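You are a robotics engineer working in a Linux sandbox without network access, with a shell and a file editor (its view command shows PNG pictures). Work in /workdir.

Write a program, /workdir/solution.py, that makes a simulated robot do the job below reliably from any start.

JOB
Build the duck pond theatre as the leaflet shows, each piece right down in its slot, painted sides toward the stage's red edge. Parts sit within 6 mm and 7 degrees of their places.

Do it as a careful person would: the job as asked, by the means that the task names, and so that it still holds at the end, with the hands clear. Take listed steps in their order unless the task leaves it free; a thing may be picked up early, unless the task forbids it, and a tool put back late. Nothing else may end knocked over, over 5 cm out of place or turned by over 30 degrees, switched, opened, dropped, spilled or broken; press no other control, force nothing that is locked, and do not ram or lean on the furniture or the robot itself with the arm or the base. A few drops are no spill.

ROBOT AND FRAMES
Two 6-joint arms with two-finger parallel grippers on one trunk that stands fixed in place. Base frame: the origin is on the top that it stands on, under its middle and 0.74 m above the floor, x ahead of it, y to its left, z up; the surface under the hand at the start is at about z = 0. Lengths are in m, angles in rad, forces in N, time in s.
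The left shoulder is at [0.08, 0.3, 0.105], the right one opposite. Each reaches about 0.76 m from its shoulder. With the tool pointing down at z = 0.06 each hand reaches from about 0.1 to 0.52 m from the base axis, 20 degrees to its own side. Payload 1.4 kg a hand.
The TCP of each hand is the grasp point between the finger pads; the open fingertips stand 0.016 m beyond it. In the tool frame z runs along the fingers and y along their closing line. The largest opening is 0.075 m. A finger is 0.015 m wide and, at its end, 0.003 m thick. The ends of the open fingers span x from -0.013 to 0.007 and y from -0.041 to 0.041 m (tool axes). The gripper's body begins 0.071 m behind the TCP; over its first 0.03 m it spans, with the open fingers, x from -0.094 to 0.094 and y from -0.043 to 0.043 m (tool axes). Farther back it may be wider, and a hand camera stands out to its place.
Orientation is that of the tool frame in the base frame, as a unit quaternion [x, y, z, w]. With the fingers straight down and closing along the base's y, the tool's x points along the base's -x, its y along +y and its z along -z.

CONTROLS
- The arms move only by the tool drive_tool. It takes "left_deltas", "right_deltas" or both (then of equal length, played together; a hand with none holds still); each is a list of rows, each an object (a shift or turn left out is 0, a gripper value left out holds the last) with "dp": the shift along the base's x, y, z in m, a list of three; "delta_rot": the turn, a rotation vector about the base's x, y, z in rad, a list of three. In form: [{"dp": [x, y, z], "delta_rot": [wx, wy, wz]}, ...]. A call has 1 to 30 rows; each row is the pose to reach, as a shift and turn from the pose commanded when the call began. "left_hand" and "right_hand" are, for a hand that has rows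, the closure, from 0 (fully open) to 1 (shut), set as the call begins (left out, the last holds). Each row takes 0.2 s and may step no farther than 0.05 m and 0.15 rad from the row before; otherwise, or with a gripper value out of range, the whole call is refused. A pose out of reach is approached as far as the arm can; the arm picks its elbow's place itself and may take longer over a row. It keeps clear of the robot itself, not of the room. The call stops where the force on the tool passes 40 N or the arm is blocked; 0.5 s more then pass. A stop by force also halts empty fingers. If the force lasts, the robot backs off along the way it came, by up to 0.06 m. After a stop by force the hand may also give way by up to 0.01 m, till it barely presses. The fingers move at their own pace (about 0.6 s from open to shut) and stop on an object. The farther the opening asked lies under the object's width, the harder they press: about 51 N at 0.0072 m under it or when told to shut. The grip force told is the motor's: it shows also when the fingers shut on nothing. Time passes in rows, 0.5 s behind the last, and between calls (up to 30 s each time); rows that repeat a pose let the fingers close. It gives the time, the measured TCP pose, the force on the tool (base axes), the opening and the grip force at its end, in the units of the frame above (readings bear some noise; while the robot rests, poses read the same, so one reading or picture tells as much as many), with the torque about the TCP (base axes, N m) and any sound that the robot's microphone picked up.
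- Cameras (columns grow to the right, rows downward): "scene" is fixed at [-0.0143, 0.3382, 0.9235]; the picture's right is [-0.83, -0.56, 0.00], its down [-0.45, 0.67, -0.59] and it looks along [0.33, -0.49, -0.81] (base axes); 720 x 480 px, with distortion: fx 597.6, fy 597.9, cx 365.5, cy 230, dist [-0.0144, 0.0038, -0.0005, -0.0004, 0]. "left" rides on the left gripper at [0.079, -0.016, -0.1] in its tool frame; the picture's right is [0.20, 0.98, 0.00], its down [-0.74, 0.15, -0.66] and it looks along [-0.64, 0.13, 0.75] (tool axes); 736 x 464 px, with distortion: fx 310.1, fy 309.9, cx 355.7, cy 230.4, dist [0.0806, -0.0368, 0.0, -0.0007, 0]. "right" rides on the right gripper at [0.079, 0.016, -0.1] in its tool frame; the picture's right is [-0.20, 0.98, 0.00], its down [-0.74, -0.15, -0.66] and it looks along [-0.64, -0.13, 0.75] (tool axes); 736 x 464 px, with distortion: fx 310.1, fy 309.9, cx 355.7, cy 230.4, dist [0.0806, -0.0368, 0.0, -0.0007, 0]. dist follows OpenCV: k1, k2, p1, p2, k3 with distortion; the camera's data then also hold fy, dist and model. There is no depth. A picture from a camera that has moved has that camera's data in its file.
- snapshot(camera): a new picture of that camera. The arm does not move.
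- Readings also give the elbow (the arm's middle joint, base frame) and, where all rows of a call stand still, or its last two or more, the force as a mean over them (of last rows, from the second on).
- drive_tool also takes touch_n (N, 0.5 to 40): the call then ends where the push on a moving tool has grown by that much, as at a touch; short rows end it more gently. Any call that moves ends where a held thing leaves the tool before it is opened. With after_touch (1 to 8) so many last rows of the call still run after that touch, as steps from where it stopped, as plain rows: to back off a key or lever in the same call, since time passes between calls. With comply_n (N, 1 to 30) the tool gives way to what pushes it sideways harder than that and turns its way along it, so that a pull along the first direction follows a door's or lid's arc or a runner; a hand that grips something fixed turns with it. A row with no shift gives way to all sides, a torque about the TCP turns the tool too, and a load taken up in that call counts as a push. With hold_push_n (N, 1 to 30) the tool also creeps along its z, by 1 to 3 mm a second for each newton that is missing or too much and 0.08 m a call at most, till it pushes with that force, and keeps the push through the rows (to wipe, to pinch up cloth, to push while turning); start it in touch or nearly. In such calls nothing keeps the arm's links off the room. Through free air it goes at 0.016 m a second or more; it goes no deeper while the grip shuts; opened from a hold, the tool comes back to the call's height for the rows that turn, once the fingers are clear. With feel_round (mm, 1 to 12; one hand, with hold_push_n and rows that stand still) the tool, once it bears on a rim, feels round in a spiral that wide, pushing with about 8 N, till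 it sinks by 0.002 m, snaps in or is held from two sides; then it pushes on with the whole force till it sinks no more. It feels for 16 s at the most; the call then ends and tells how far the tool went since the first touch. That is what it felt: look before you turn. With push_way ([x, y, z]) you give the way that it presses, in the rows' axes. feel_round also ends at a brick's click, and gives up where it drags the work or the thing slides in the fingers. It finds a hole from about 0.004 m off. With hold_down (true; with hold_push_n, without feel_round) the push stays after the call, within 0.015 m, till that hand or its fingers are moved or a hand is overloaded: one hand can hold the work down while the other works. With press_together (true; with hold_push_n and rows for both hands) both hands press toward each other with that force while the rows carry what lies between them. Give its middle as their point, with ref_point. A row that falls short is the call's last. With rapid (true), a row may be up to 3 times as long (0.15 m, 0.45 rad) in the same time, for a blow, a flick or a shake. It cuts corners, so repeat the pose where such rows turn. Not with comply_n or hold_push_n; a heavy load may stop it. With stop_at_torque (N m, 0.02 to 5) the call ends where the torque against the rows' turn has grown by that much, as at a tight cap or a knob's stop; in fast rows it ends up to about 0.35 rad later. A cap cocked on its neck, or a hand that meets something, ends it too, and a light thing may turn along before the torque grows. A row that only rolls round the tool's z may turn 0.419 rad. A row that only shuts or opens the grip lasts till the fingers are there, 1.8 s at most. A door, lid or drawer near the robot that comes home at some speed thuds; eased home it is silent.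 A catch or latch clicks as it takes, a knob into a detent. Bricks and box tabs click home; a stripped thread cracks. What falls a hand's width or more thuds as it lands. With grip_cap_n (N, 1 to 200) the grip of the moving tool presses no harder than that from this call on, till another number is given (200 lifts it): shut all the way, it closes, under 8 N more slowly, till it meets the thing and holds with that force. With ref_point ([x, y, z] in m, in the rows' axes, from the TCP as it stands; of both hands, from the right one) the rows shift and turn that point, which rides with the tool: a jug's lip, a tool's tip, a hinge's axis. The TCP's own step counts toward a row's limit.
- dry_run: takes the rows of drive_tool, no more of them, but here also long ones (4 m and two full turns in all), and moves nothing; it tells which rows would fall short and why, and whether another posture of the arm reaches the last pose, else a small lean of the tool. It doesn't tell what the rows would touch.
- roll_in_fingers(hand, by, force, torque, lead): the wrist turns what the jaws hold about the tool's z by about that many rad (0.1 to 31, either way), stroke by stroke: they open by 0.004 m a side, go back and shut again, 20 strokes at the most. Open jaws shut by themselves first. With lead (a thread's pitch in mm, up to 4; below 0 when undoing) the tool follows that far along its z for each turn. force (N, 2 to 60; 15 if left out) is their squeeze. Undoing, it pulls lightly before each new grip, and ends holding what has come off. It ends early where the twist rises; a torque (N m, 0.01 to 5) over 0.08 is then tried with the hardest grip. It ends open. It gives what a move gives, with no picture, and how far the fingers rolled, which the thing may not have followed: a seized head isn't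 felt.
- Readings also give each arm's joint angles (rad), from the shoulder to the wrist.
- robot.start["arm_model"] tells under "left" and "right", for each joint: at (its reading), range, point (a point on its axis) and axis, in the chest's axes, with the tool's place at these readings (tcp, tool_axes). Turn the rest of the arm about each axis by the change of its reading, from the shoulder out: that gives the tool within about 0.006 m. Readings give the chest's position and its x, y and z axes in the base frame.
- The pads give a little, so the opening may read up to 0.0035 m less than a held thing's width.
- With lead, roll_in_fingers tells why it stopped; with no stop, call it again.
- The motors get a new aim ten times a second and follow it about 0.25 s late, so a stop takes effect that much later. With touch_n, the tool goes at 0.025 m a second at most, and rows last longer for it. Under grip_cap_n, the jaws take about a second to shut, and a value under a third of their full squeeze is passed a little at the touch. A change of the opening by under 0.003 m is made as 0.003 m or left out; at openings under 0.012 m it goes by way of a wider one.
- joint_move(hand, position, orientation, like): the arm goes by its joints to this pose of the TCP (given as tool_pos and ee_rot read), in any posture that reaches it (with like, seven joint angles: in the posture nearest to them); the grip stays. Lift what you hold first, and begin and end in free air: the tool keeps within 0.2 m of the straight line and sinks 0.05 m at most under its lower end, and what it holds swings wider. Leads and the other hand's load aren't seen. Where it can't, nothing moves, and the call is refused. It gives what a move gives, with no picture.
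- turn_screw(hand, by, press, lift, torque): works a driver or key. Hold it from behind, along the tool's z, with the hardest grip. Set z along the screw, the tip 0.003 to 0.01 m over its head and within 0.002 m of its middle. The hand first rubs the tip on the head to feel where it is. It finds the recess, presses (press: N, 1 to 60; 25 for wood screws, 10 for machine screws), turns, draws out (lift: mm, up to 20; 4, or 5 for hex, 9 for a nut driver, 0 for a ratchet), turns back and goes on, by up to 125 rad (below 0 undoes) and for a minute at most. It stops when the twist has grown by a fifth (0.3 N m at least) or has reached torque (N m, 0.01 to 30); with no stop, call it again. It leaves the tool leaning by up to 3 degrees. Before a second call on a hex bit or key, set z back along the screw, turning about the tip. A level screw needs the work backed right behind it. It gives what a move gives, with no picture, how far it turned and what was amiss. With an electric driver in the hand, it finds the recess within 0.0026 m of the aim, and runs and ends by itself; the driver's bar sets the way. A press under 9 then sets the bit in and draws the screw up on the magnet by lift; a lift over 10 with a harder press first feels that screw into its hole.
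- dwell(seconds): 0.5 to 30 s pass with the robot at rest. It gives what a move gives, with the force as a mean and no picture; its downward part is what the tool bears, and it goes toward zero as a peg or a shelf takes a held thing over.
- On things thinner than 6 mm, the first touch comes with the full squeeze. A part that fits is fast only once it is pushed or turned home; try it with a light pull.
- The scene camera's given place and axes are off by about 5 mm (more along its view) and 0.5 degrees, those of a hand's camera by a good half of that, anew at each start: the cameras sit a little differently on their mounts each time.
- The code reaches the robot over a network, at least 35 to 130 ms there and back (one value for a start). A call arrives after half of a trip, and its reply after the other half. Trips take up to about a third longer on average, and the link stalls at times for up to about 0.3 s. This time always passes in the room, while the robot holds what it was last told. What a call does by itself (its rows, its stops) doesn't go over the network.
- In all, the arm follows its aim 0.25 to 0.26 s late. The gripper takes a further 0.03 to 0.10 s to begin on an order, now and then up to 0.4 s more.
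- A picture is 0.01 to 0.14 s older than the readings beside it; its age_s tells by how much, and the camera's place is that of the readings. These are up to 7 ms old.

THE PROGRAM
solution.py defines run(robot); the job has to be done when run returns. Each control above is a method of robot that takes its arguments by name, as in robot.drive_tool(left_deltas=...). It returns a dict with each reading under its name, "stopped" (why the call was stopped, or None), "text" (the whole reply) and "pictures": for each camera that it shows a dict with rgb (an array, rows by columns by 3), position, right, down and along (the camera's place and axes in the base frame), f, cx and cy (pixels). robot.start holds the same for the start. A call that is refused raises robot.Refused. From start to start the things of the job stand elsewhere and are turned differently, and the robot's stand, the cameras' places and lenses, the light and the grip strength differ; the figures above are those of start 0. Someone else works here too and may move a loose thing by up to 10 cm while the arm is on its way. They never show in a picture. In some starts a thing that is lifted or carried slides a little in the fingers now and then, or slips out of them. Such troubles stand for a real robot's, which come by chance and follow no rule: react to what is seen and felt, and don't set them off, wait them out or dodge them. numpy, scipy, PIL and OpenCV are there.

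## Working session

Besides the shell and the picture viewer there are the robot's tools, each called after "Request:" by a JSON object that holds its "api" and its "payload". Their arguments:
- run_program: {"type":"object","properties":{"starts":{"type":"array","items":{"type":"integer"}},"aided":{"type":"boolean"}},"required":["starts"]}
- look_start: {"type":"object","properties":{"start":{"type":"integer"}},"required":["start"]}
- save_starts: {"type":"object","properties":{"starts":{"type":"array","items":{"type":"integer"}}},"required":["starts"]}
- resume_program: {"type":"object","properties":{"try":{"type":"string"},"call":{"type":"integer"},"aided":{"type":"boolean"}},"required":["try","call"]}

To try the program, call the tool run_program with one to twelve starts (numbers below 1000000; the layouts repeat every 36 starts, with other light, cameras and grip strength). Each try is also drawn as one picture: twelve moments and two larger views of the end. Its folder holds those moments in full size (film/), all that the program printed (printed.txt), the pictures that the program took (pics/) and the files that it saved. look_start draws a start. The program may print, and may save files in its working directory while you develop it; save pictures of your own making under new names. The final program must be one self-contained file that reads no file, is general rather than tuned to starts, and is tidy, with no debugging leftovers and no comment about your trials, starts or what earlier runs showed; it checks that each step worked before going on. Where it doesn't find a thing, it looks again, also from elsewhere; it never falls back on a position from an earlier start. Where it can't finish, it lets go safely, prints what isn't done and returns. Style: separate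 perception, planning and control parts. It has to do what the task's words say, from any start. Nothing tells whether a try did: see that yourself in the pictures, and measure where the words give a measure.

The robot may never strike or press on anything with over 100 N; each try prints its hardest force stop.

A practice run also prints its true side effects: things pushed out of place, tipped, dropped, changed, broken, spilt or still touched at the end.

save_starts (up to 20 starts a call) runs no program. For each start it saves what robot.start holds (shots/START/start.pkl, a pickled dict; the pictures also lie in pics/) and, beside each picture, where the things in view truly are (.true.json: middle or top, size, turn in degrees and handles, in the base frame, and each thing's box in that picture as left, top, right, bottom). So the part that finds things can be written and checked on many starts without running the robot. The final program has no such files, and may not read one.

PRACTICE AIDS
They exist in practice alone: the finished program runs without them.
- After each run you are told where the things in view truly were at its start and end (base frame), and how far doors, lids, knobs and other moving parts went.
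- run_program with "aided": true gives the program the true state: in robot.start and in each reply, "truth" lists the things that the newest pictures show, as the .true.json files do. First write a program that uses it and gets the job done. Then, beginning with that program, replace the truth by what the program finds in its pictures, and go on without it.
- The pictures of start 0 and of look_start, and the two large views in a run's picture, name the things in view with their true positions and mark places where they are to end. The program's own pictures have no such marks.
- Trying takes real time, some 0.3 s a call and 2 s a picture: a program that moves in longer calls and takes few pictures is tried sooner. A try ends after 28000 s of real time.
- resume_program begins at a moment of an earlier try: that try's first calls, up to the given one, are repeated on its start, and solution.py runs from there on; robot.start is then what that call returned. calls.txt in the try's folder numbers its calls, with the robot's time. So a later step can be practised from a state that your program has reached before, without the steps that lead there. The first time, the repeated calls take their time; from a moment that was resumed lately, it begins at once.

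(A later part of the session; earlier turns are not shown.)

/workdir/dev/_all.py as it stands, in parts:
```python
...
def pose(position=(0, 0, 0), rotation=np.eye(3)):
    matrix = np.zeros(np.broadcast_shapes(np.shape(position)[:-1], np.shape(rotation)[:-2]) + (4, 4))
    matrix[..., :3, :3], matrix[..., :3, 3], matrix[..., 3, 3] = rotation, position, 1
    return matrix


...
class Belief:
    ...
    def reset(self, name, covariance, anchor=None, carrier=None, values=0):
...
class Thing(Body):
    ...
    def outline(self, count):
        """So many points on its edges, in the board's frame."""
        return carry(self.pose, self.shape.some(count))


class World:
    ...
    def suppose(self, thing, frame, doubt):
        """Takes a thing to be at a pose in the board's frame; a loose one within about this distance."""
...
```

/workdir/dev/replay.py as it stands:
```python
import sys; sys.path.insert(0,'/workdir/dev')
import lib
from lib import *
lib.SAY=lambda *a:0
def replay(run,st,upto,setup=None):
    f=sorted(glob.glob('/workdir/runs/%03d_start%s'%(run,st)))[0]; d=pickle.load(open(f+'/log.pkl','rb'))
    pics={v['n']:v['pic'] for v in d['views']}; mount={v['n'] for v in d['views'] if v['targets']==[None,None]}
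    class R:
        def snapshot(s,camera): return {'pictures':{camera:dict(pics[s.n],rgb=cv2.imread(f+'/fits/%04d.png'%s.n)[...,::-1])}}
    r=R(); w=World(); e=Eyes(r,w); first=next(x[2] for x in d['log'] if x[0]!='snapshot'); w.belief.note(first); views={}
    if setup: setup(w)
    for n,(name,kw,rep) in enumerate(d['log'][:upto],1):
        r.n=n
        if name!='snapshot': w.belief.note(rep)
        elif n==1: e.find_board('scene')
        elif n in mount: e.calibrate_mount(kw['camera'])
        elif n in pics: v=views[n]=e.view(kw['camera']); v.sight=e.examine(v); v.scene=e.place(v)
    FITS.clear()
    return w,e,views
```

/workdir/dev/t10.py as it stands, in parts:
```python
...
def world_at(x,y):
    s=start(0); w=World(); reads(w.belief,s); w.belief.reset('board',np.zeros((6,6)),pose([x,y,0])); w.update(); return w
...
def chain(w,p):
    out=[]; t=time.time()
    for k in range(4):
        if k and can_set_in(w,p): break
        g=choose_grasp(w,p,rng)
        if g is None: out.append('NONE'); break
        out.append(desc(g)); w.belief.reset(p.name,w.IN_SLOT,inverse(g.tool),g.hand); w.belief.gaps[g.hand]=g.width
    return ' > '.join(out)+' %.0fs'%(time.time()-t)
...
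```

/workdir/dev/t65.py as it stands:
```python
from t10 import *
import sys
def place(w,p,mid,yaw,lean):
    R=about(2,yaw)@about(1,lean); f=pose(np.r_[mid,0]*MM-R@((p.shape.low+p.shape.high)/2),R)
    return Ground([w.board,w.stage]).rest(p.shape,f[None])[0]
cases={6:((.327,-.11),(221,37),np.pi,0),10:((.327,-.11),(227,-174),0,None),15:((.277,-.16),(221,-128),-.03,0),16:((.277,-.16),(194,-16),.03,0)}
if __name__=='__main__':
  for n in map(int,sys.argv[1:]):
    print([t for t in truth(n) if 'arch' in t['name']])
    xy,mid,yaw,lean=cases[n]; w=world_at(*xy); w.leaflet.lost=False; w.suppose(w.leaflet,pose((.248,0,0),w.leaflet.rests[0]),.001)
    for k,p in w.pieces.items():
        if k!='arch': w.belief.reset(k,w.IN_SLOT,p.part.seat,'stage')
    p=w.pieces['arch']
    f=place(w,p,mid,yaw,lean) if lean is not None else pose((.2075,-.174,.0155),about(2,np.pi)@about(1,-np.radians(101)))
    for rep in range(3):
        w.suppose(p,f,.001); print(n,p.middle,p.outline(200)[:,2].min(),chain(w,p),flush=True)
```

```bash
cd /workdir; cat src/p7_plan.py
```

```text
# ======================================================================================
# Planning
# ======================================================================================


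def other(hand):
    return HANDS[hand == "left"]


def nearest(bodies, centres, radii, horizon=0.04):
    """For each set of balls the least distance to the bodies, up to the horizon."""
    points, radii = centres.reshape(-1, 3).T.copy(), np.broadcast_to(radii, centres.shape[:-1]).ravel()
    least = np.full(len(radii), horizon)

    def near(local, low, high, chosen):
        return np.maximum(low[:, None] - local, local - high[:, None]).max(0) - radii[chosen] < least[chosen]

    for body in bodies:
        local = body.pose[:3, :3].T @ (points - body.pose[:3, 3:])
        some = np.flatnonzero(near(local, body.shape.low, body.shape.high, np.s_[:]))
        for solid, box in zip(body.shape.solids, body.shape.boxes) if len(some) else ():
            few = some[near(local.take(some, 1), *box, some)]
            if len(few):
                least[few] = np.minimum(least[few], solid.distance(local.take(few, 1).T) - radii[few])
    return least.reshape(centres.shape[:-1]).min(-1)


def between(first, first_radii, second, second_radii):
    """The least distance between two sets of balls, or between those of each pair in two stacks of sets."""
    if first.ndim == 3:
        pairs = zip(first, np.broadcast_to(second, (len(first), *second.shape[-2:])))
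        return np.array([between(a, first_radii, b, second_radii) for a, b in pairs])
    return ((cdist(first, second) - second_radii).min(1) - first_radii).min()


class Space:
    """The room that one arm has, with a certain gap between its fingers and perhaps a piece between them."""
    LEAST_MARGIN = 0.045

    def __init__(self, world, hand, gap, held=None, grip=None, without=(), extra=(), alone=False):
        self.world, self.hand, self.chain, self.gap, self.stand = world, hand, CHAINS[hand], gap, world.belief.stand(hand)
        self.bodies = [*extra] + [body for body in world.obstacles() if body is not held and body not in without]
        self.load = None if held is None else carry(grip, held.shape.points[held.shape.rank < 0.12])
        self.errors = world.belief.joint_errors(hand, world.belief.readings[hand], np.zeros(6))
        self.rivals = []
        if not alone:
            self.beside(world.belief.joints(other(hand)))

    def beside(self, q, gap=None):
        """Keeps clear of the other arm at these joint angles, in truth and as the robot reckons it."""
        self.rivals.append((self.world.arm_balls(other(self.hand), q, gap), self.world.read_balls(other(self.hand), q, gap)))
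        return self

    def near_seat(self, piece, play=SLOT_PLAY):
        self.bodies = [self.world.giving_way(body, piece, play) for body in self.bodies]
        return self

    def balls(self, q):
        return carry(self.stand, self.chain.balls(q, self.gap))

    def solve(self, tool):
        return self.chain.solve(inverse(self.stand) @ tool)

    def tool(self, q):
        return self.stand @ self.chain.tool(q)

    def margin(self, q):
        return np.minimum(self.chain.margin(q), self.chain.margin(q - self.errors))

    def clearance(self, q):
        """For a stack of joint angles; where a joint is too near its limit there is none."""
        reached = self.margin(q) > self.LEAST_MARGIN
        result, q = np.full(len(q), -1.0), q[reached]
        if len(q):
            centres, radii = self.balls(q), self.chain.radii
            if self.load is not None:
                centres = np.concatenate([carry(self.tool(q), self.load), centres], 1)
                radii = np.r_[np.full(len(self.load), MM), radii]
            least = nearest(self.bodies, centres[:, :-5], radii[:-5])
            least = np.minimum(least, 2 * (between(centres[:, :-15], radii[:-15], centres[:, -9:], radii[-9:]) - 0.012))
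            for true, read in self.rivals:
                apart = between(centres, radii, true, self.chain.berth)
                near = apart < 0.08
                reckoned = between(self.world.read_balls(self.hand, q[near], self.gap), self.chain.radii, read, self.chain.berth)
                least[near] = np.min([least[near], apart[near], reckoned - 0.003], 0)
            result[reached] = least
        return result

    def line(self, tool, shift, step=0.004):
        """Joint angles along a straight shift of the tool."""
        count = int(np.ceil(np.linalg.norm(shift) / step))
        return self.solve(shifted(tool, np.linspace(0, 1, count + 1)[:, None] * shift))

    def way_out(self, tool):
        """The best straight shift in the plane of the pads that takes the fingers clear, and the clearance on it."""
        best = (-np.inf, None, -1)
        for angle in np.radians([0, 20, -20, 40, -40, 65, -65, 90, -90]):
            way = tool[:3, :3] @ (np.sin(angle), 0, -np.cos(angle))
            clearances = self.clearance(self.line(tool, 0.1 * way, 0.005))
            for end in range(3, len(clearances)):
                least = clearances[:end + 1].min()
                if clearances[end] > 0.0105 and least > -0.002:
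                    score = min(least, 0.004) * 1000 - 0.4 * abs(angle) - 0.08 * end + 70 * min(clearances[end], 0.018)
                    best = max(best, (score, 0.005 * end * way, least), key=lambda option: option[0])
        return best[1:]


class Router:
    """Finds paths in joint space that keep more room the farther they are from their ends."""
    ROOM = 0.018
    WEIGHTS = np.array([0.45, 0.45, 0.35, 0.26, 0.2, 0.12])

    def __init__(self, space, start, goal, rng):
        self.space, self.rng, self.ends = space, rng, np.array([start, goal])
        space.LEAST_MARGIN = min(space.LEAST_MARGIN, space.margin(self.ends).min() - 0.005)
        self.at_ends = np.maximum(space.clearance(self.ends), (-0.03, -0.004))

    def length(self, step):
        return np.linalg.norm(step * self.WEIGHTS, axis=-1)

    def free(self, a, b):
        q = np.linspace(a, b, int(self.length(b - a) / 0.006) + 2)
        needed = np.minimum(self.room, (self.at_ends - 0.0015 + 0.12 * self.length(q[:, None] - self.ends)).min(1))
        return all((self.space.clearance(q[part]) >= needed[part]).all() for part in (np.s_[3::6], np.s_[:]))

    def route(self):
        for self.room in (self.ROOM, self.ROOM / 2):
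            path = list(self.ends) if self.free(*self.ends) else self._grown()
            if path:
                return self._shortened(path)
        return None

    def _roomier(self, q):
        """A short step from these joint angles that gains room and height."""
        way, best = np.zeros(6), []
        for length, scatter in ((0.006, 1), (0.012, 0.3), (0.025, 0.2), (0.04, 0.12)):
            ways = unit(way + scatter * self.rng.normal(size=(60, 6)))
            nodes = q + length * ways / self.WEIGHTS
            gains = self.space.clearance(nodes) + 0.1 * self.space.tool(nodes)[:, 2, 3] + 0.04 * np.minimum(self.space.margin(nodes), 0.3)
            order = np.argsort(-gains)
            way, best = unit(ways[order[:4]].mean(0)), [nodes[order[0]]] + best
        return next((node for node in best if self.free(q, node)), q)

    def _grown(self):
        """Grows two trees from the ends till they meet: first out of the narrows, then at random."""
        chain = self.space.chain
        low, high = np.maximum(self.ends.min(0) - 0.8, chain.LOW), np.minimum(self.ends.max(0) + 0.8, chain.HIGH)
        trees = [[[end]] for end in self.ends]
        for attempt in range(700):
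            grown, opposite = trees[attempt % 2], trees[1 - attempt % 2]
            if attempt < 10 or self.rng.random() < 0.05:
                branch = grown[-1] if attempt < 10 else grown[self.rng.integers(len(grown))]
                node = self._roomier(branch[-1])
            else:
                aim = self.rng.uniform(low, high)
                branch = min(grown, key=lambda path: self.length(path[-1] - aim))
                node = branch[-1] + (aim - branch[-1]) * min(1, self.rng.uniform(0.04, 0.16) / self.length(aim - branch[-1]))
            if self.free(branch[-1], node):
                grown.append(branch + [node])
                meeting = min(opposite, key=lambda path: self.length(path[-1] - node))
                if self.free(node, meeting[-1]):
                    path = grown[-1] + meeting[::-1]
                    return path[::-1] if attempt % 2 else path
        return None

    def _shortened(self, path):
        kept, here = [path[0]], 0
        while here < len(path) - 1:
            here = next(k for k in range(len(path) - 1, here, -1) if k == here + 1 or self.free(path[here], path[k]))
            kept.append(path[here])
        return kept


class Grasp:
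    """A hand, the tool's pose in the frame of the piece that it takes, and the piece's width there. If it takes
    the piece from the other hand, the offer is that arm's joint angles."""
    OPENING, RELEASE = 0.010, 0.005

    def __init__(self, hand, tool, width, opening=OPENING):
        self.hand, self.tool, self.width, self.open_gap, self.offer = hand, tool, width, width + opening, None
        self.by_faces = abs(tool[0, 1]) > 0.7


def thickness(piece):
    return piece.shape.handle.high[2] - piece.shape.handle.low[2]


Pinches = collections.namedtuple("Pinches", "tools marks width")


def face_pinches(piece):
    """Poses of the tool that pinch the piece by its faces, with a mark for how well each holds it."""
    solid = piece.shape.handle
    step = np.clip((solid.high - solid.low)[:2] / 12, 0.003, 0.011)
    middle = (solid.high + solid.low) / 2
    offsets = [np.arange(-int(h / s), int(h / s) + 1) * s for h, s in zip((solid.high - solid.low)[:2] / 2, step)]
    spots = np.array([(middle[2], middle[0] + y, middle[1] + z) for y in offsets[0] for z in offsets[1]])
    tools, marks = [], []
    for side, tilt in itertools.product((1, -1), np.radians(np.arange(-170, 181, 10))):
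        axes = about(0, tilt) @ np.array([[0, side, 0], [side, 0, 0], [0, 0, -1]])
        frames = pose(spots - axes @ PINCH, axes)
        cover = (solid.distance(carry(frames, PAD)) < -0.0008).mean(1)
        roots = carry(frames, [(x, 0, -0.055) for x in np.linspace(-0.09, 0.005, 12)])
        kept = (cover > 0.45) & (piece.shape.distance(roots).min(1) > 0)
        mark = 4 * np.minimum(cover, 0.85) - 14 * np.abs(spots[:, 1]) - 3 * spots[:, 2] - 0.3 * min(tilt ** 2, 2)
        tools.append(frames[kept])
        marks.append(mark[kept])
    return Pinches(np.concatenate(tools), np.concatenate(marks), thickness(piece))


def askew(pinches):
    """The same pinches with the fingers leaning toward either face, which a loose piece follows as they shut."""
    leans = pose(PINCH, about(0, np.array([-0.25, -0.12, 0.12, 0.25]))) @ pose(-PINCH)
    return Pinches(np.concatenate([pinches.tools @ lean for lean in leans]), (pinches.marks - [[1], [0], [0], [1]]).ravel(), pinches.width)


def edge_pinches(piece, rng, count=30):
    """Sets of poses in which the fingertips pinch a lying piece from above by two opposite edges."""
    solid, down = piece.shape.solids[0], np.array([-np.sign(piece.pose[2, 0]), 0, 0])
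    depth = solid.high[2] - solid.low[2]
    rim = np.insert(solid.outline, 0, solid.low[2] + depth / 2, 1)
    points, ways, _ = sampled(zip(rim, np.roll(rim, -1, 0)), 0.003)
    spans, normals = points - points[:, None], np.cross(ways, (1, 0, 0))
    widths, facing = np.linalg.norm(spans, axis=2), (unit(spans) * normals).sum(2)
    facing = np.minimum(facing, facing.T)
    pairs = np.argwhere((facing > 0.93) & (widths > 0.01) & (widths < 0.06))
    flips, skews, tilts, reaches = np.array(list(itertools.product(
        (0, np.pi), np.linspace(-0.3, 0.3, 7), np.linspace(-0.8, 0.8, 9), np.array([0.2, 0.5, 0.75]) * depth))).T
    for first, second in rng.permutation(pairs)[:count]:
        middle, across, width = (points[first] + points[second]) / 2, unit(spans[first, second]), widths[first, second]
        axes = np.c_[np.cross(across, down), across, down] @ about(2, flips) @ about(0, skews) @ about(1, tilts)
        tips = middle + np.outer(reaches - depth / 2 - 0.005 * np.abs(np.sin(tilts)), down)
        bites = reaches - width / 2 * np.abs(skews)
        marks = 20 * facing[first, second] - 14 * abs(middle[1]) + 400 * np.minimum(bites, 0.006) - 3 * np.abs(skews) - np.abs(tilts)
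        yield Pinches(pose(tips - axes @ FINGERTIP, axes)[bites > 0.002], marks[bites > 0.002], width)


class Station:
    """Where a hand takes a piece, or leaves it in its seat, with a mark for how well each grasp suits that."""

    def __init__(self, world, piece, hand, pinches, room, play, at_seat):
        rise, (tools, _, width) = piece.part.gate + 0.005, pinches
        places = [world.goal(piece) @ piece.part.way_in(h) if at_seat else shifted(piece.pose, h * UP) for h in (0, rise)]
        self.tools, self.room, self.exits = places[0] @ tools, room, {}
        gap = width + (Grasp.RELEASE if at_seat else Grasp.OPENING)
        self.open = Space(world, hand, gap, without=[piece], alone=True)
        shut = Space(world, hand, width, without=[piece], alone=True)
        if at_seat:
            self.open.near_seat(piece, play), shut.near_seat(piece, play)
        low, high = (shut.solve(place @ tools) for place in places)
        margins = np.minimum(shut.margin(low), shut.margin(high))
        self.marks = np.full(len(tools), -np.inf)
        self.open.LEAST_MARGIN = shut.LEAST_MARGIN = 0.03 + 12 * room
        reached = np.flatnonzero(margins > shut.LEAST_MARGIN)
        for batch in np.array_split(reached, len(reached) // 200 + 1) if len(reached) else ():
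            least = self.open.clearance(low[batch])
            batch, least = batch[least > room], least[least > room]
            least = np.minimum(least, shut.clearance(high[batch]))
            self.marks[batch] = np.where(least > room, 7 * np.minimum(margins[batch], 0.2) + 400 * np.minimum(least, 0.005), -np.inf)
        self.open.bodies.append(Body(piece.shape, places[0]))

    def has_exit(self, index):
        if index not in self.exits:
            out, least = self.open.way_out(self.tools[index])
            self.exits[index] = out is not None and least > min(self.room - 0.001, 0.001)
        return self.exits[index]


def can_set_in(world, piece):
    """Whether the hand that holds the piece can bring it to its seat as it is held now."""
    held = Pinches(inverse(world.belief[piece.name])[None], 0, thickness(piece))
    return world.is_pinched(piece) and np.isfinite(Station(world, piece, world.holder(piece), held, -0.0015, SLOT_PLAY, True).marks[0])


def find_offer(world, piece, give, take, rng):
    """Joint angles at which one hand holds the piece out for the other, or None."""
    grasps, radii, berth = (give, take), CHAINS[give.hand].radii, CHAINS[give.hand].berth
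    giver = Space(world, give.hand, give.open_gap, piece, inverse(give.tool), alone=True)
    taker = Space(world, take.hand, take.open_gap, without=[piece], alone=True)
    spots = carry(world.trunk.pose, rng.uniform((0.15, -0.2, 0.18), (0.45, 0.2, 0.45), (6000, 3)))
    frames = pose(spots, Rotation.from_quat(rng.normal(size=(len(spots), 4))).as_matrix())
    for _ in range(4):
        margins = np.min([space.margin(space.solve(frames @ grasp.tool @ pose((0, 0, back))))
                          for space, grasp in zip((giver, taker), grasps) for back in (0, -0.05)], 0)
        order = np.argsort(frames[:, 2, 3] - 2 * np.minimum(margins, 0.25))[:60]
        frames, margins = frames[order[margins[order] > 0]], margins[order[margins[order] > 0]]
        if len(frames) == 0:
            return None
        q = giver.solve(frames @ give.tool), taker.solve(frames @ take.tool)
        read = [world.read_balls(grasp.hand, angles, grasp.open_gap) for grasp, angles in zip(grasps, q)]
        room = np.min([giver.clearance(q[0]) - 0.022, taker.clearance(q[1]) - 0.022, 0.1 * margins,
                       between(giver.balls(q[0]), radii, taker.balls(q[1]), berth), between(read[0], radii, read[1], berth)], 0)
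        best = np.argsort(-room)[:15]
        for k in best[room[best] > 0.008][:2]:
            sides = [Space(world, grasp.hand, grasp.open_gap, without=[piece], extra=[Body(piece.shape, frames[k])],
                           alone=True).beside(rival[k], max(give.open_gap, take.open_gap)) for grasp, rival in zip(grasps, q[::-1])]
            if all(side.way_out(frames[k] @ grasp.tool)[1] > 0.002 for side, grasp in zip(sides, grasps)):
                return q[0][k]
        frames = np.repeat(frames[best], 100, 0)
        frames = pose(frames[:, :3, 3] + rng.normal(0, 0.03, (len(frames), 3)),
                      Rotation.from_rotvec(rng.normal(0, 0.2, (len(frames), 3))).as_matrix() @ frames[:, :3, :3])
    return None


def rooms_between(firsts, seconds):
    """For each pair of grasps from the two lists, about how far apart the hands are while both hold the piece."""
    chain = CHAINS[firsts[0].hand]
    few = np.r_[0:len(chain.hand):5, -9:-5]
    a, b = (np.array([carry(g.tool, CHAINS[g.hand].hand_balls(g.open_gap)[few]) for g in grasps]) for grasps in (firsts, seconds))
    radii = chain.hand[few, 3]
    gaps = (cdist(balls, b.reshape(-1, 3)).reshape(len(few), len(b), -1) - radii[:, None, None] for balls in a)
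    return np.array([(gap.min(0) - radii).min(1) for gap in gaps]) - 0.01


class GraspPlanner:
    """Finds the shortest chain of grasps, from hand to hand, that takes a piece to its seat."""

    def __init__(self, world, piece, rng, room, play):
        self.world, self.piece, self.rng, self.holder = world, piece, rng, world.holder(piece)
        self.faces = face_pinches(piece)
        self.station = functools.partial(Station, world, piece, room=room, play=play)
        self.goals = {hand: self.station(hand, self.faces, at_seat=True) for hand in HANDS}

    def direct(self):
        """A grasp that serves from where the piece stands to its seat."""
        starts = {hand: self.station(hand, self.faces, at_seat=False) for hand in HANDS if not self.holder}
        options = [(self.faces.marks[k] + both[k], hand, k) for hand in starts
                   for both in [np.minimum(starts[hand].marks, self.goals[hand].marks)] for k in np.flatnonzero(np.isfinite(both))]
        for _, hand, k in sorted(options, reverse=True)[:60]:
            if starts[hand].has_exit(k) and self.goals[hand].has_exit(k):
                return Grasp(hand, self.faces.tools[k], self.faces.width)
        return None

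    def indirect(self, *choices):
        """The next grasp of the best chain with one or two changes of hand. A piece that is not held yet
        is taken by one of these sets of pinches."""
        if self.holder:
            held = Grasp(self.holder, inverse(self.world.belief[self.piece.name]), self.world.belief.gaps[self.holder])
            held.mark, held.has_exit = 0, lambda: True
            firsts = {self.holder: [held]}
        else:
            firsts = {hand: [grasp for pinches in choices for grasp in
                             self._some(hand, pinches, self.station(hand, pinches, at_seat=False), 400 // len(choices))] for hand in HANDS}
        lasts = {hand: self._some(hand, self.faces, self.goals[hand], 80) for hand in HANDS}
        short = [chain for hand in firsts for chain in self._chains(firsts[hand], lasts[other(hand)])]
        long = (chain for hand in firsts for chain in self._chains(firsts[hand], self._some(other(hand), self.faces, None, 300), lasts[hand]))
        for chains in (short, long):
            chains = (grasps for _, grasps in sorted(chains, key=lambda chain: -chain[0]) if grasps[0].has_exit() and grasps[-1].has_exit())
            for grasps in itertools.islice(chains, 15):
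                offers = (find_offer(self.world, self.piece, *pair, self.rng) for pair in zip(grasps, grasps[1:]))
                grasps[1].offer = next(offers)
                if grasps[1].offer is not None and all(offer is not None for offer in offers):
                    return grasps[1] if self.holder else grasps[0]
        return None

    def _some(self, hand, pinches, station, count):
        """A varied choice among the pinches that suit a station, or among all."""
        marks, grasps = pinches.marks + (station.marks if station else 0), []
        for k in np.argsort(-marks - 1.5 * self.rng.gumbel(size=len(marks)))[:min(count, np.isfinite(marks).sum())]:
            grasps.append(Grasp(hand, pinches.tools[k], pinches.width))
            grasps[-1].mark, grasps[-1].has_exit = marks[k], functools.partial(Station.has_exit, station, k)
        return grasps

    def _chains(self, firsts, seconds, thirds=None):
        """For each second grasp, a first and perhaps a third that go well with it, and the chain's mark."""
        sides = [firsts] if thirds is None else [firsts, thirds]
        if not seconds or not all(sides):
            return []
        marks, partners = np.array([grasp.mark for grasp in seconds]), []
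        for side in sides:
            rooms = rooms_between(seconds, side)
            fits = np.where(rooms > 0.005, 150 * np.minimum(rooms, 0.035), -np.inf) + [grasp.mark for grasp in side]
            fits = fits + 0.4 * self.rng.gumbel(size=fits.shape)
            marks = marks + fits.max(1)
            partners.append([side[k] for k in fits.argmax(1)])
        return [(mark, (first, second, *third)) for mark, second, first, *third in zip(marks, seconds, *partners) if np.isfinite(mark)]


def choose_grasp(world, piece, rng):
    """The next grasp on the piece's way: roomy rather than tight, by one hand rather than by two, and square
    on its faces rather than askew or by its edges."""
    planners = []
    for room, play in ((0.0025, 0), (0.001, SLOT_PLAY / 3), (0.0005, 0.8 * SLOT_PLAY)):
        planners.append(GraspPlanner(world, piece, rng, room, play))
        if grasp := planners[-1].direct():
            return grasp
    faces = planners[0].faces
    for choices in [[faces]] + world.is_loose(piece) * [[askew(faces)], list(edge_pinches(piece, rng))]:
        if grasp := planners[0].indirect(*choices) or planners[2].indirect(*choices):
            return grasp
    return None


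def choose_steadying(world, piece):
    """A grasp whose wide open fingers go round the top of a leaning piece and close where it would stand upright."""
    (tools, _, width), opening = face_pinches(piece), 0.028
    heights = carry(tools, PINCH[None])[:, 0, 2]
    places = world.leaning(piece, 0) @ tools[heights > heights.max() - 0.02]
    options = []
    for hand in HANDS:
        space = Space(world, hand, width + opening, alone=True)
        q = space.solve(places)
        free = Space(world, hand, width + opening, without=[piece], alone=True).clearance(q)
        marks = 7 * np.minimum(space.margin(q), 0.2) + 100 * np.minimum(free, 0.015) - 5 * np.abs(places[:, 1, 3])
        options += [(marks[k], space, places[k]) for k in np.flatnonzero((free > 0.005) & (space.clearance(q) > 0.001))]
    for _, space, tool in sorted(options, key=lambda option: -option[0])[:40]:
        if space.way_out(tool)[1] > 0.001:
            return Grasp(space.hand, inverse(piece.pose) @ tool, width, opening)
    return None


def choose_rest(space, rng):
    """A pose of the tool at which its load and it are as low as can be, 0.02 m over a bare part of the table."""
    tools = space.tool(rng.uniform(space.chain.LOW, space.chain.HIGH, (20000, 6)))
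    points = carry(tools, np.r_[space.load[::8], space.chain.hand_balls(space.gap)[::8]])
    tools = shifted(tools, np.outer(0.025 - points[..., 2].min(1), UP))
    heights = carry(tools, space.load[::8])[..., 2].mean(1)
    order = np.argsort(heights)
    order = order[(space.margin(space.solve(tools[order])) > 0.15) & (np.abs(tools[order, :2, 3]) < (0.25, 0.5)).all(1)][:600]
    free = order[space.clearance(space.solve(tools[order])) > 0.016]
    return tools[free[0]] if len(free) else None


def choose_view(world, space, hand, points, facing, rng, distance=0.15, room=0.02):
    """Joint angles from which the hand's camera sees the points best: from the side they face, and from no
    nearer than the distance."""
    chain, mount, target, here = space.chain, world.belief[hand, "mount"], points.mean(0), world.belief.joints(hand)
    scene, rival = world.bodies(), world.arm_balls(other(hand))

    def framed(local):
        slopes = local[..., :2] / np.maximum(local[..., 2:], 1e-3)
        return np.minimum(1.05 - np.abs(slopes[..., 0]), np.minimum(slopes[..., 1] + 0.68, 0.6 * np.abs(slopes[..., 0]) - 0.05 - slopes[..., 1]))

    def share_seen(camera):
        eye = camera[:3, 3]
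        lengths, rays = np.linalg.norm(points - eye, axis=1), unit(points - eye)
        seen = (trace(eye, rays, scene, 0.3 * MM)[0] > lengths - MM) & (framed(rays @ camera[:3, :3]) > 0)
        along = np.clip((rival - eye) @ rays.T, 0, lengths)
        gaps = np.linalg.norm(eye + along[..., None] * rays - rival[:, None], axis=2)
        return (seen & (gaps > chain.radii[:, None]).all(0)).mean()

    q, best = rng.uniform(chain.LOW, chain.HIGH, (30000, 6)), []
    q[:, 0] = rng.uniform(-1.3, 1.7, len(q))
    for scatter in (0.25, 0.12, 0.06):
        cameras = space.tool(q) @ mount
        offsets = cameras[:, :3, 3] - target
        lengths = np.linalg.norm(offsets, axis=1)
        scores = np.log(np.maximum(offsets @ unit(np.asarray(facing, float)), 1e-3) / lengths) - np.abs(np.log(lengths / distance))
        scores += 4 * np.minimum(framed(carry(inverse(cameras), points[::len(points) // 7 + 1])), 0.2).mean(1)
        scores += 3 * np.minimum(np.sin(q[:, 4]), 0.6) - 0.06 * np.linalg.norm(q - here, axis=1)
        order = np.flatnonzero((space.margin(q) > 0.08) & (cameras[:, 2, 3] > 0.05) & (offsets[:, 2] > 0.01))
        order = order[np.argsort(-scores[order])][:300]
        order = order[space.clearance(q[order]) > room][:25]
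        best = sorted(best + [(scores[k] + 3 * share_seen(cameras[k]), q[k]) for k in order], key=lambda option: -option[0])[:5]
        if not best:
            return None
        q = np.vstack([angles + rng.normal(0, scatter, (500, 6)) for _, angles in best])
    return best[0][1]
```

```bash
cd /workdir; cat dev/t10.py; cat src/p2_kit.py; grep -E "locate arch|proposal arch" runs/020_start82/full.txt | tail -30 | cut -c1-150
```

```text
from lib import *
def world_at(x,y):
    s=start(0); w=World(); reads(w.belief,s); w.belief.reset('board',np.zeros((6,6)),pose([x,y,0])); w.update(); return w
def desc(g):
    z=g.tool[:3,2]; p=carry(g.tool,PAD.mean(0))*1000
    return '%s%+d t%+4.0f (%4.0f,%4.0f)'%(g.hand[0],round(g.tool[0,1]),np.degrees(np.arctan2(z[1],-z[2])),p[1],p[2])
rng=np.random.default_rng(0)
def chain(w,p):
    out=[]; t=time.time()
    for k in range(4):
        if k and can_set_in(w,p): break
        g=choose_grasp(w,p,rng)
        if g is None: out.append('NONE'); break
        out.append(desc(g)); w.belief.reset(p.name,w.IN_SLOT,inverse(g.tool),g.hand); w.belief.gaps[g.hand]=g.width
    return ' > '.join(out)+' %.0fs'%(time.time()-t)
if __name__=='__main__':
  for xy in [(.277,-.16),(.277,-.21),(.327,-.16),(.327,-.11),(.277,-.06)]:
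    w=world_at(*xy); print(xy)
    for n,p in w.pieces.items():
        print('   %-9s'%n[:9],chain(w,p),flush=True)
        w.belief.reset(n,w.IN_SLOT,p.part.seat,'stage'); w.update()
# ======================================================================================
# The kit. All in mm. The board's frame: origin on the table under the stage's middle, x toward the back.
# A piece's frame: origin where its shoulder meets the middle of its tab, painted face toward -x.
# ======================================================================================

TABLE, WALL, DARK = (225, 195, 135), (205, 192, 175), (70, 70, 66)
MAT, WOOD, WOOD_SIDE = (85, 128, 115), (232, 208, 150), (135, 118, 80)
WHITE, HOLE, CARD_EDGE, CARD_BACK = (235, 235, 225), (70, 62, 48), (205, 208, 195), (136, 140, 131)
GRASS, POND, BANK, RED, YELLOW = (170, 225, 110), (155, 215, 250), (220, 160, 100), (175, 50, 45), (215, 170, 30)
BROWN, ORANGE = (110, 72, 42), (228, 112, 38)
TABLE_REACH = np.array([450, 650])
MAT_TOP, RACK_TOP, STAGE_TOP, TAB_DEPTH = 9, 24, 29, 13
SLOT_WIDTH, PILLAR_HEIGHT, NOTCH_DEPTH, HOOK_LENGTH = 4.4, 128, 8, 15.5
SLOT_PLAY = 0.06  # rad that a card can lean either way in its slot
LEAFLET_LEAN = np.radians(30)


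def tab(length, root=0, end=-TAB_DEPTH):
    half, knee = length / 2, end + 3 * np.sign(root - end)
    full, tip = (-2, 2, -half, half), (-0.7, 0.7, 1.3 - half, half - 1.3)
    return [Wedge((root, *full), (knee, *full), CARD_EDGE), Wedge((knee, *full), (end, *tip), CARD_EDGE)]


def card(outline, paint, decals, tab_length):
    return Shape([Prism(outline, (-2, 2), paint, CARD_EDGE, CARD_BACK, decals)] + tab(tab_length))


def sky_shape():
    outline = [(105, 0), (105, 140), (-42, 140), (-42, 132), (-62, 132), (-62, 140), (-105, 140), (-105, 0)]
    cloud = merged([ellipse(0, 20, 22, 7.5), ellipse(6, 26, 10, 8), ellipse(-8, 25, 8.5, 6)]) - (0, 20)
    return card(outline, (150, 205, 235), [(cloud + (57, 112), WHITE), (cloud + (1, 96), WHITE)], 100)


def hill_shape():
    light, dark, frame = ellipse(49.5, 0, 89.5, 76), ellipse(-50, 0, 94, 58), rectangle(-103, 103, 0, 90)
    dots = [(ellipse(y, z, 2), WHITE) for y, z in ((48, 62), (30, 58), (12, 50), (2, 38), (-14, 42), (-32, 47))]
    return card(merged([light, dark], frame), (120, 185, 80), [(merged([dark], frame), (85, 155, 65))] + dots, 76)


def tree_shape(crown_colour, dot_colour):
    trunk = [(17.4, 0), (7, 13), (6, 62), (-6, 62), (-7, 13), (-17.4, 0)]
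    crown = [ellipse(14.5, 70, 17.2), ellipse(-14.5, 70, 17.2), ellipse(0, 88, 21.8)]
    dots = [(ellipse(y, z, 2.7), dot_colour) for y, z in ((9, 98), (-8, 96), (6, 84), (18, 70), (-2, 68), (-17, 73))]
    return card(merged([trunk] + crown), BROWN, [(merged(crown), crown_colour)] + dots, 28)


def wave_shape(crests, height, paint, tab_length):
    top = np.c_[11.0 * np.arange(-crests + 1, crests), height - 5 * (np.arange(2 * crests - 1) % 2)]
    foam = np.r_[top - (0, 4.8), top[::-1] - (0, 7.0)]
    return card(np.r_[top, [(top[-1, 0], 0), (top[0, 0], 0)]], paint, [(foam, (190, 210, 215))], tab_length)


def duck_shape(scale, tab_length):
    head, beak = ellipse(13.5, 41.9, 14.2), ellipse(29, 40.5, 9.2, 3.9)
    outline = merged([ellipse(-0.9, 14.3, 27.7, 18.5), head, beak, [(-18.7, 27), (-34, 37), (-27.7, 13), (-18.7, 13)]])
    decals = [(merged([beak], rectangle(27.2, 45, 0, 60)), ORANGE), (ellipse(-5.2, 16, 14.7, 8.2), (180, 125, 20)),
              (ellipse(16.6, 45.3, 5.1), WHITE), (ellipse(17.9, 45, 2.6), DARK)]
    return card(outline * scale, YELLOW, [(shape * scale, colour) for shape, colour in decals], tab_length)


def reed_shape():
    heads = [ellipse(10, 35, 4.1, 9), ellipse(-10, 35, 4.1, 9), ellipse(0, 49, 4.1, 9)]
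    stalks = [[(12.8, 0), (14.6, 25.8), (-14.6, 25.8), (-12.8, 0)], rectangle(-3.2, 3.2, 20, 44), rectangle(8, 12, 20, 30),
              rectangle(-12, -8, 20, 30)]
    return card(merged(stalks + heads), (62, 130, 58), [(head, BROWN) for head in heads], 13)


def sun_shape():
    """Its origin is where its hook rests on an edge. It is pinched by its face and its hook."""
    disc = Prism(star(0, 0, 21, 17.2, 12, 15), (-5.4, -2.4), ORANGE, CARD_EDGE, CARD_BACK, [(ellipse(0, 0, 14.6), (240, 200, 25))])
    hook = [Wedge((0, -2.4, 5.4, -9, 9), (12, -2.4, 5.4, -9, 9), CARD_EDGE),
            Wedge((0, 2.4, 5.4, -9, 9), (-12.5, 2.4, 5.4, -9, 9), CARD_EDGE),
            Wedge((-12.5, 2.4, 5.4, -9, 9), (-HOOK_LENGTH, 3.4, 4.4, -9, 9), CARD_EDGE)]
    return Shape([disc] + hook, Prism(rectangle(-9, 9, -12.5, 12), (-5.4, 5.4), ORANGE, CARD_EDGE))


def pillar_shape():
    bands = [(rectangle(-18, 18, 0, 5), YELLOW), (rectangle(-18, 18, 44, 50), YELLOW)]
    shaft = Prism(rectangle(-18, 18, 0, PILLAR_HEIGHT), (-5, 5), RED, CARD_EDGE, CARD_BACK, bands)
    return Shape([shaft] + tab(22) + tab(22, PILLAR_HEIGHT, PILLAR_HEIGHT + 10))


def arch_shape():
    """Its origin is the middle of its underside."""
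    y = np.linspace(-128, 128, 25)
    outline = np.r_[np.c_[y, 39.3 - 13 * (y / 128) ** 2], [(128, 0), (-128, 0)]]
    stars = [(star(y, 18.7, r, 0.45 * r, 5, 90), YELLOW) for y, r in ((0, 11), (45, 9), (-45, 9), (90, 7), (-90, 7))]
    return Shape([Prism(outline, (-6.5, 6.5), RED, CARD_EDGE, CARD_BACK, [(rectangle(-128, 128, 0, 4), YELLOW)] + stars)])


class Part:
    """A part of the kit: its place in the racks, its seat in the theatre, and half the span of its tabs.

    Its gate is the height over the seat at which it may first catch, and it passes there best at an offset in x.
    It goes in leaning forward by so many rad, and so many more for each mm of height, to spare the wrist or a neighbour.
    """

    def __init__(self, name, shape, rack, seat, span, gate=TAB_DEPTH, offset=0, rests_on=(), lean=(0, 0)):
        self.name, self.shape, self.rests_on, self.lean = name, shape, rests_on, lean
        self.rack, self.seat = pose(np.r_[rack, RACK_TOP][:3] * MM), pose(np.r_[seat, STAGE_TOP][:3] * MM)
        self.span, self.gate, self.offset = span * MM, gate * MM, offset * MM
        self.hangs, self.stands = len(rests_on) == 1, len(rests_on) == 2
        self.carrier = rests_on[0] if self.hangs else "stage"

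    def way_in(self, height, offset=0.0):
        """Its pose at this height on the way in, in the frame of its seat."""
        lean = self.lean[0] + self.lean[1] * np.clip(height / MM - NOTCH_DEPTH, 0, 22)
        return pose((offset, 0, 0), about(1, -lean)) @ pose((0, 0, height))


def kit_list():
    """In the leaflet's order."""
    duckling, reed, pillar = duck_shape(0.583, 18), reed_shape(), pillar_shape()
    return [
        Part("sky", sky_shape(), (182, 267), (82, 0), 50, lean=(0.05, 0)),
        Part("sun", sun_shape(), (-81, 267, 59), (82, -52, STAGE_TOP + 132), 9, 23, -1.8, ["sky"], (0.05, 0.005)),
        Part("hill", hill_shape(), (182, -267), (54, 0), 38, lean=(0.05, 0)),
        Part("apple tree", tree_shape((50, 125, 58), (190, 55, 45)), (112, 322), (26, 66), 14),
        Part("cherry tree", tree_shape((215, 150, 175), WHITE), (112, 212), (26, -66), 14),
        Part("long wave", wave_shape(9, 30, (45, 88, 145), 58), (112, -267), (-2, 0), 29, lean=(0.05, 0)),
        Part("mother duck", duck_shape(1, 30), (42, 318.7), (-30, 42), 15),
        Part("first duckling", duckling, (42, 204.4), (-30, -16), 9),
        Part("second duckling", duckling, (42, -205.6), (-30, -60), 9),
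        Part("left reed", reed, (42, -275), (-58, 76), 6.5),
        Part("right reed", reed, (42, -340), (-58, -76), 6.5),
        Part("short wave", wave_shape(6, 17, (48, 130, 130), 44), (-23, 267), (-58, 0), 22),
        Part("left pillar", pillar, (-23, -222), (-84, 108), 11),
        Part("right pillar", pillar, (-23, -312), (-84, -108), 11),
        Part("arch", arch_shape(), (162, 0, MAT_TOP), (-84, 0, STAGE_TOP + PILLAR_HEIGHT), 108, 10, 0, ["left pillar", "right pillar"]),
    ]


def stage_shape(kit):
    slots = [(*part.seat[:2, 3] / MM, 2 * part.span / MM + 1) for part in kit if not part.rests_on]
    decals = [(rectangle(12, 98, -130, 130), GRASS), (rectangle(-98, -70, -130, 130), BANK)]
    for rim, colour in ((1.4, WHITE), (0, HOLE)):
        half = SLOT_WIDTH / 2 + rim
        decals += [(rectangle(x - half, x + half, y - size / 2 - rim, y + size / 2 + rim), colour) for x, y, size in slots]
    return Shape([Prism(rectangle(-98.5, 98, -130, 130), (MAT_TOP, STAGE_TOP), POND, (110, 95, 65), (140, 48, 42), decals, True)])


def board_shape():
    """The mat, the racks and the sun's holder."""
    blocks = [rectangle(x - 11, x + 11, y - 95, y + 95) for x in (182, 112, 42, -23) for y in (267, -267)]
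    blocks.append(rectangle(-96, -66, 237, 297))
    holder = Wedge((RACK_TOP, -83, -79, 251, 283), (59, -83, -79, 251, 283), CARD_EDGE)
    return Shape([Prism(rectangle(-113, 207, -380, 380), (0, MAT_TOP), MAT, (170, 145, 100), flat=True), holder]
                 + [Prism(block, (MAT_TOP, RACK_TOP), WOOD, WOOD_SIDE, flat=True) for block in blocks])


def leaflet_shape():
    """With the boldest patches of its print. Its origin is where the plane of its face meets the table."""
    green, blue, red = (85, 130, 55), (75, 120, 150), (110, 50, 50)
    patches = [(rectangle(-196.7, -105.7, 55.3, 85.7), green), (rectangle(-196.7, -105.7, 26, 55.3), blue),
               ([(176.3, 244.7), (105, 231.3), (113.7, 219), (186.3, 231.3)], green),
               ([(186.3, 231.3), (113.7, 219), (123.7, 207.3), (196, 219)], blue),
               ([(196, 219), (123.7, 207.3), (124.3, 199.7), (196.7, 213.3)], red),
               ([(64.3, 251.7), (25, 244.3), (25.7, 220.3), (63.7, 227.3)], blue),
               ([(-0.7, 226), (-74, 212.7), (-74, 188.7), (-0.7, 188.7)], (135, 165, 180)),
               ([(-7, 75.7), (-33.3, 75), (-56.7, 70.7), (-76.7, 62.7), (-76.3, 17.7), (-6, 29.7)], red)]
    return Shape([Prism(rectangle(-210, 210, 6, 306), (0, 10), (200, 205, 200), WHITE, decals=patches)])


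def room_shape(leaflet_reach):
    """What the arms keep away from besides the kit: the table, the walls, the shelves and, as long as the leaflet
    is not found, all the room that it may take."""
    blocks = [((-900, 900, -1200, 1200), (-100, 0)), ((440, 700, -1200, 1200), (0, 1000)),
              ((-900, 700, -900, -635), (0, 1000)), ((130, 700, 580, 1500), (0, 1000))]
    leaflet = Wedge((0, 220, 500, -330, 310), (280, 370, 500, -330, 310), WALL)
    return Shape([Wedge((low, *box), (high, *box), WALL) for box, (low, high) in blocks] + [leaflet] * leaflet_reach)


def trunk_shape():
    """The robot's mast, its head and its shoulders, in its base frame."""
    blocks = [((-65, 65, -65, 65), (0, 800)), ((-50, 250, -70, 70), (580, 780))]
    blocks += [((5, 115, y - 55, y + 55), (0, 150)) for y in (300, -300)]
    return Shape([Wedge((low, *box), (high, *box), DARK) for box, (low, high) in blocks])
  [577] proposal arch 225.60349877419895 0.03102788759054721 0.33840657700472393 [ 218.  -165.6   20.7] [   2.4    2.  -178.9]
  [577] proposal arch 215.01438874518345 0.05271144034739133 0.17653562700210906 [ 210.  -170.3   19.1] [   7.3    6.6 -178.2]
  [577] proposal arch 75.02225298703907 0.9275907552218413 0.3195209804887789 [ 227.5 -173.4    7.8] [-123.3    0.2 -130.9]
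  [577] proposal arch 75.16948883190287 0.9277878411118335 0.318964636363494 [ 227.5 -173.4    7.9] [-123.3    0.2 -130.8]
  [577] proposal arch 75.15557877295697 0.9410130742517493 0.3197753686118354 [ 227.5 -173.4    7.8] [-123.2    0.2 -130.9]
  [577] proposal arch 75.12773586237257 0.9277798593267041 0.3189368048567304 [ 227.5 -173.4    7.9] [-123.3    0.2 -130.8]
  [577] proposal arch 75.06949954678603 0.9276565354062523 0.3195972109036323 [ 227.5 -173.4    7.8] [-123.3    0.2 -130.9]
  [577] proposal arch 75.18417114783058 0.9410431270687815 0.3191110018534774 [ 227.5 -173.4    7.9] [-123.2    0.2 -130.9]
  [577] locate arch 1 1 [ 227.6 -173.5    7.7] [-123.2    0.2 -130.9]
  [579] proposal arch 155.3095186669379 0.9592925614279303 0.3547308618728509 [ 227.7 -174.     7.1] [124.4   0.  130. ]
  [579] proposal arch 154.25018422595832 0.9589053278476952 0.35465989742283943 [ 227.7 -174.     7.1] [124.4   0.  130. ]
  [579] proposal arch 418.939069021059 0.02386981959779293 -0.37984067868796156 [161.7   0.3  28.7] [-0.3 -5.2 -0.2]
  [579] proposal arch 273.8389846980572 0.09154251803130799 -0.28747098399104537 [179.    0.5  26.5] [ -3.1 -37.9   6.4]
  [579] proposal arch 0 0.0 0.0 [-84.2  -0.2 176.7] [0. 0. 0.]
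  [579] proposal arch 0 0.0 0.0 [-84.2  -0.2 176.7] [0. 0. 0.]
  [579] proposal arch 154.21961235490548 0.958755508129805 0.35412801927131743 [ 227.7 -173.9    7.1] [124.4   0.  130. ]
  [579] proposal arch 154.1030509181855 0.9589210971701241 0.3546576470033459 [ 227.7 -174.     7.1] [124.4   0.  129.9]
  [579] proposal arch 154.24820441837605 0.9587044422116705 0.3540744363938896 [ 227.7 -173.9    7.1] [124.4   0.  129.9]
  [579] proposal arch 154.25062831084847 0.9522690271237023 0.35464239710616624 [ 227.7 -174.     7.1] [124.4   0.  129.9]
  [579] proposal arch 166.58479744404607 0.3107046094237547 0.3047521101660195 [ 226.2 -173.7    6.5] [ -1.5 -88.4  -1.3]
  [579] proposal arch 140.63372804048055 0.3263417190034131 0.30448659216553925 [ 222.4 -174.1    6.7] [  1.  -82.6   1.3]
  [579] proposal arch 158.70612638638258 0.35453548332020635 0.28955442577802826 [ 225.7 -174.     6.5] [ -0.9 -87.8  -0.9]
  [579] proposal arch 139.17563218191006 0.3561155194726608 0.30632326791105097 [ 223.  -174.2    6.7] [  0.6 -80.7   1.1]
  [579] proposal arch 155.14505566091248 0.959306941053697 0.3546709232628138 [ 227.7 -174.     7.1] [124.4   0.  130. ]
  [579] proposal arch 154.13363538357106 0.9588839695674983 0.35465825818774255 [ 227.7 -174.     7.1] [124.4   0.  129.9]
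  [579] proposal arch 154.09582045505869 0.9589238604250503 0.3546754744224419 [ 227.7 -174.     7.1] [124.4   0.  130. ]
  [579] proposal arch 154.33315699472007 0.9457707681477158 0.3546764714661529 [ 227.7 -174.     7.1] [124.4   0.  130. ]
  [579] proposal arch 154.09161625622022 0.9589180488318746 0.3546786339122703 [ 227.7 -174.     7.1] [124.4   0.  130. ]
  [579] proposal arch 154.09583324525468 0.9589191730812066 0.354686604275693 [ 227.7 -174.     7.1] [124.4   0.  130. ]
  [579] locate arch 2 2 [ 227.7 -174.     7.1] [124.4   0.  130. ]
```

```bash
cd /workdir; cat > dev/t76.py <<'E'
from t65 import *
w=world_at(.327,-.11); w.leaflet.lost=False; w.suppose(w.leaflet,pose((.2425,0,0),w.leaflet.rests[0]),.001)
for k,p in w.pieces.items():
    if k!='arch': w.belief.reset(k,w.IN_SLOT,p.part.seat,'stage')
p=w.pieces['arch']
for z,v in ((7.1,(124.4,0,130)),(6.5,(127.3,0,127.3)),(6.0,(127.3,0,127.3)),(7.8,(-123.3,.2,-130.9))):
    R=Rotation.from_rotvec(np.radians(v)).as_matrix(); f=pose(np.array([227.7,-174,z])*MM-R@((p.shape.low+p.shape.high)/2),R)
    for rep in range(2):
        w.suppose(p,f,.001); o=p.outline(400); print(z,o.min(0)*1000,o.max(0)*1000,chain(w,p),flush=True)
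E
cd dev; time python3 t76.py
```

```text
7.1 [ 207.6758 -302.0094   -0.3635] [247.5996 -45.9789  14.4629] r+0 t+180 (-100,  16) > l+1 t -30 ( -11,  29) 8s
7.1 [ 207.6758 -302.0094   -0.3635] [247.5996 -45.9789  14.4629] r+0 t+180 ( -96,  15) > l+1 t -30 (  11,  26) 8s
6.5 [ 208.0036 -302.0088   -0.0464] [247.35   -45.9954  13.0464] r+0 t -90 (-103,  15) > l+1 t -40 (  44,   3) 8s
6.5 [ 208.0036 -302.0088   -0.0464] [247.35   -45.9954  13.0464] r+0 t -96 (-104,  14) > l+1 t -30 (  22,  13) 8s
6.0 [ 208.0036 -302.0088   -0.5464] [247.35   -45.9954  12.5464] r+0 t -95 (-108,  14) > l+1 t -50 (  22,  16) 7s
6.0 [ 208.0036 -302.0088   -0.5464] [247.35   -45.9954  12.5464] r+0 t -85 (-116,  14) > l+1 t -50 (  11,   7) 7s
7.8 [ 207.6132 -302.0304   -0.3207] [247.6824 -45.9747  15.5333] r+0 t+104 ( -72,  16) > l+1 t -40 (  11,  10) 8s
7.8 [ 207.6132 -302.0304   -0.3207] [247.6824 -45.9747  15.5333] r+0 t +91 ( -88,  16) > l+1 t -40 ( -22,  16) 8s
real	1m2.372s
user	1m2.117s
sys	0m0.231s
```

```bash
cd /workdir; cat dev/t72.py; cd dev; time python3 t72.py 82 6 2>&1 | tail -12
```

```text
from replay import *
import copyreg
def cached(run,st,upto):
    fn='/tmp/rv_%d_%d_%d.pkl'%(run,st,upto)
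    if not os.path.exists(fn):
        w,e,V=replay(run,st,upto)
        out={}
        for n,v in V.items():
            d=dict(v.__dict__); d['image']=v.image.astype(np.uint8); d['_slopes']={}; d['fingers']=[(1 if f.shape is FINGER_SHAPES[1] else -1,f.pose) for f in v.fingers]; d.pop('scene'); d.pop('sight'); out[n]=d
        pickle.dump((w.belief.__dict__,out),open(fn,'wb'))
    be,out=pickle.load(open(fn,'rb')); w=World(); w.belief.__dict__.update(be); w.update(); V={}
    for n,d in out.items():
        v=V[n]=View.__new__(View); v.__dict__.update(d); v.image=v.image.astype(np.float32); v.fingers=[Body(FINGER_SHAPES[s],p) for s,p in d['fingers']]
    return w,Eyes(None,w),V
L=[]; F=[]
lib.SAY=lambda *a:L.append(a)
_p=Finder.proposals
def spy(s,*a):
    r=_p(s,*a); F[:]=[(s,r)]; return r
Finder.proposals=spy
def picture():
    s,r=F[-1]; out=[]
    for c in s.clues:
        im=np.clip(c.view.image,0,255).astype(np.uint8).copy()
        for f,col in list(zip(r,((255,0,255),(0,255,255),(255,255,0),(0,0,255))))[::-1]:
            for p in c.view.project(carry(f,s.shape.some(200))): cv2.circle(im,tuple(np.round(p).astype(int)),0,col,-1)
        g=c.gains.max(0).reshape(c.size[::-1]); g=cv2.resize(np.dstack([np.clip(g*400,0,255)]*3),im.shape[1::-1],interpolation=0).astype(np.uint8)
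        out.append(np.hstack([im[::-1,::-1],g[::-1,::-1]]))
    return grid(out[:4],1)
def tryfind(e,views,th,tag=''):
    t=time.time(); L.clear(); k=len(e.find(views,th)); P=sorted([x for x in L if x[0]=='proposal'],key=lambda x:-x[2]*(x[3]-.45))
    print(tag,th.name,k,'%.0fs'%(time.time()-t),((th.pose[:3,3] if th.name=='leaflet' else th.middle)*1000).round(1),(turn_vector(th.pose)*57.3).round(),' '.join('%d/%.2f/%.2f'%x[2:5] for x in P if x[3]>0.25)[:110],flush=True); return k
if __name__=='__main__':
  for st in map(int,sys.argv[1:]):
    w,e,V=cached(19,st,45); N=sorted(V); print(st,N)
    for use in (N[:1],N[:7]): tryfind(e,[V[n] for n in use],w.leaflet,use)
    a=w.pieces['arch']
    for use in (N[:1],N[:7],N[:1]+N[7:9]):
        w.suppose(a,a.part.rack,.002); tryfind(e,[V[n] for n in use],a,use)
    save('a%d'%st,picture())
82 [10, 12, 16, 18, 21, 25, 27, 30, 33, 35, 39, 43]
[10] leaflet 1 2s [242.5  -0.2  -0. ] [-0. 30.  0.] 331/0.80/1.00 331/0.80/1.00 331/0.80/1.00 331/0.80/1.00 331/0.80/1.00 331/0.80/1.00 331/0.80/1.00 331/0.80/1.0
[10, 12, 16, 18, 21, 25, 27] leaflet 7 8s [242.8   0.2   0.1] [-0. 30.  0.] 1591/0.79/1.00 1590/0.79/1.00 1593/0.79/1.00 1590/0.79/1.00 1590/0.79/1.00 1591/0.79/1.00 1588/0.78/1.00 1589/
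[10] arch 1 2s [ 220.9 -172.2   15.2] [ -1. -95.   2.] 24/0.80/0.15 25/0.74/0.15 25/0.74/0.16 25/0.74/0.16 23/0.72/0.13 23/0.72/0.13 22/0.73/0.14 37/0.61/0.28 25/0.6
[10, 12, 16, 18, 21, 25, 27] arch 6 9s [ 227.  -173.6   10.2] [-113.   -0. -140.] 135/0.91/0.11 131/0.91/0.12 130/0.91/0.12 129/0.91/0.12 129/0.90/0.12 130/0.89/0.12 129/0.89/0.12 126/0.86/0.1
[10, 30, 33] arch 3 5s [ 227.2 -173.7   10.2] [-113.   -0. -140.] 92/0.94/0.16 92/0.94/0.16 92/0.92/0.16 92/0.92/0.16 92/0.92/0.16 92/0.92/0.16 91/0.92/0.16 91/0.92/0.16 92/0.9
6 [10, 12, 16, 18, 21, 25, 27, 30, 34, 36, 39, 42, 44]
[10] leaflet 1 2s [242.5  -0.    0. ] [-0. 30. -0.] 343/0.74/1.00 343/0.73/1.00 343/0.73/1.00 343/0.73/1.00 343/0.73/1.00 343/0.73/1.00 343/0.73/1.00 343/0.73/1.0
[10, 12, 16, 18, 21, 25, 27] leaflet 5 8s [242.2   0.2   0.3] [ 0. 30.  0.] 1725/0.66/1.00 1725/0.66/1.00 1725/0.66/1.00 1726/0.66/1.00 1725/0.65/1.00 1725/0.65/1.00 1727/0.65/1.00 1727/
[10] arch 1 2s [218.7  39.   20.7] [  9.   2. 180.] 41/0.98/0.22 34/0.97/0.24 47/0.79/0.23 49/0.69/0.31 24/0.92/0.24 24/0.92/0.25 23/0.87/0.22 19/0.90/0.24 18/0.8
[10, 12, 16, 18, 21, 25, 27] arch 6 9s [221.   36.8  21.5] [   5.    0. -179.] 392/0.87/0.19 343/0.86/0.17 296/0.84/0.15 289/0.84/0.15 286/0.84/0.15 283/0.84/0.15 282/0.83/0.15 276/0.83/0.1
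[10, 30, 34] arch 3 5s [221.5  37.   21.5] [   6.    0. -179.] 213/0.80/0.11 184/0.83/0.11 170/0.82/0.10 230/0.72/0.11 162/0.82/0.10 156/0.83/0.10 160/0.81/0.10 152/0.81/0.0
real	0m50.278s
user	0m49.821s
sys	0m0.448s
```

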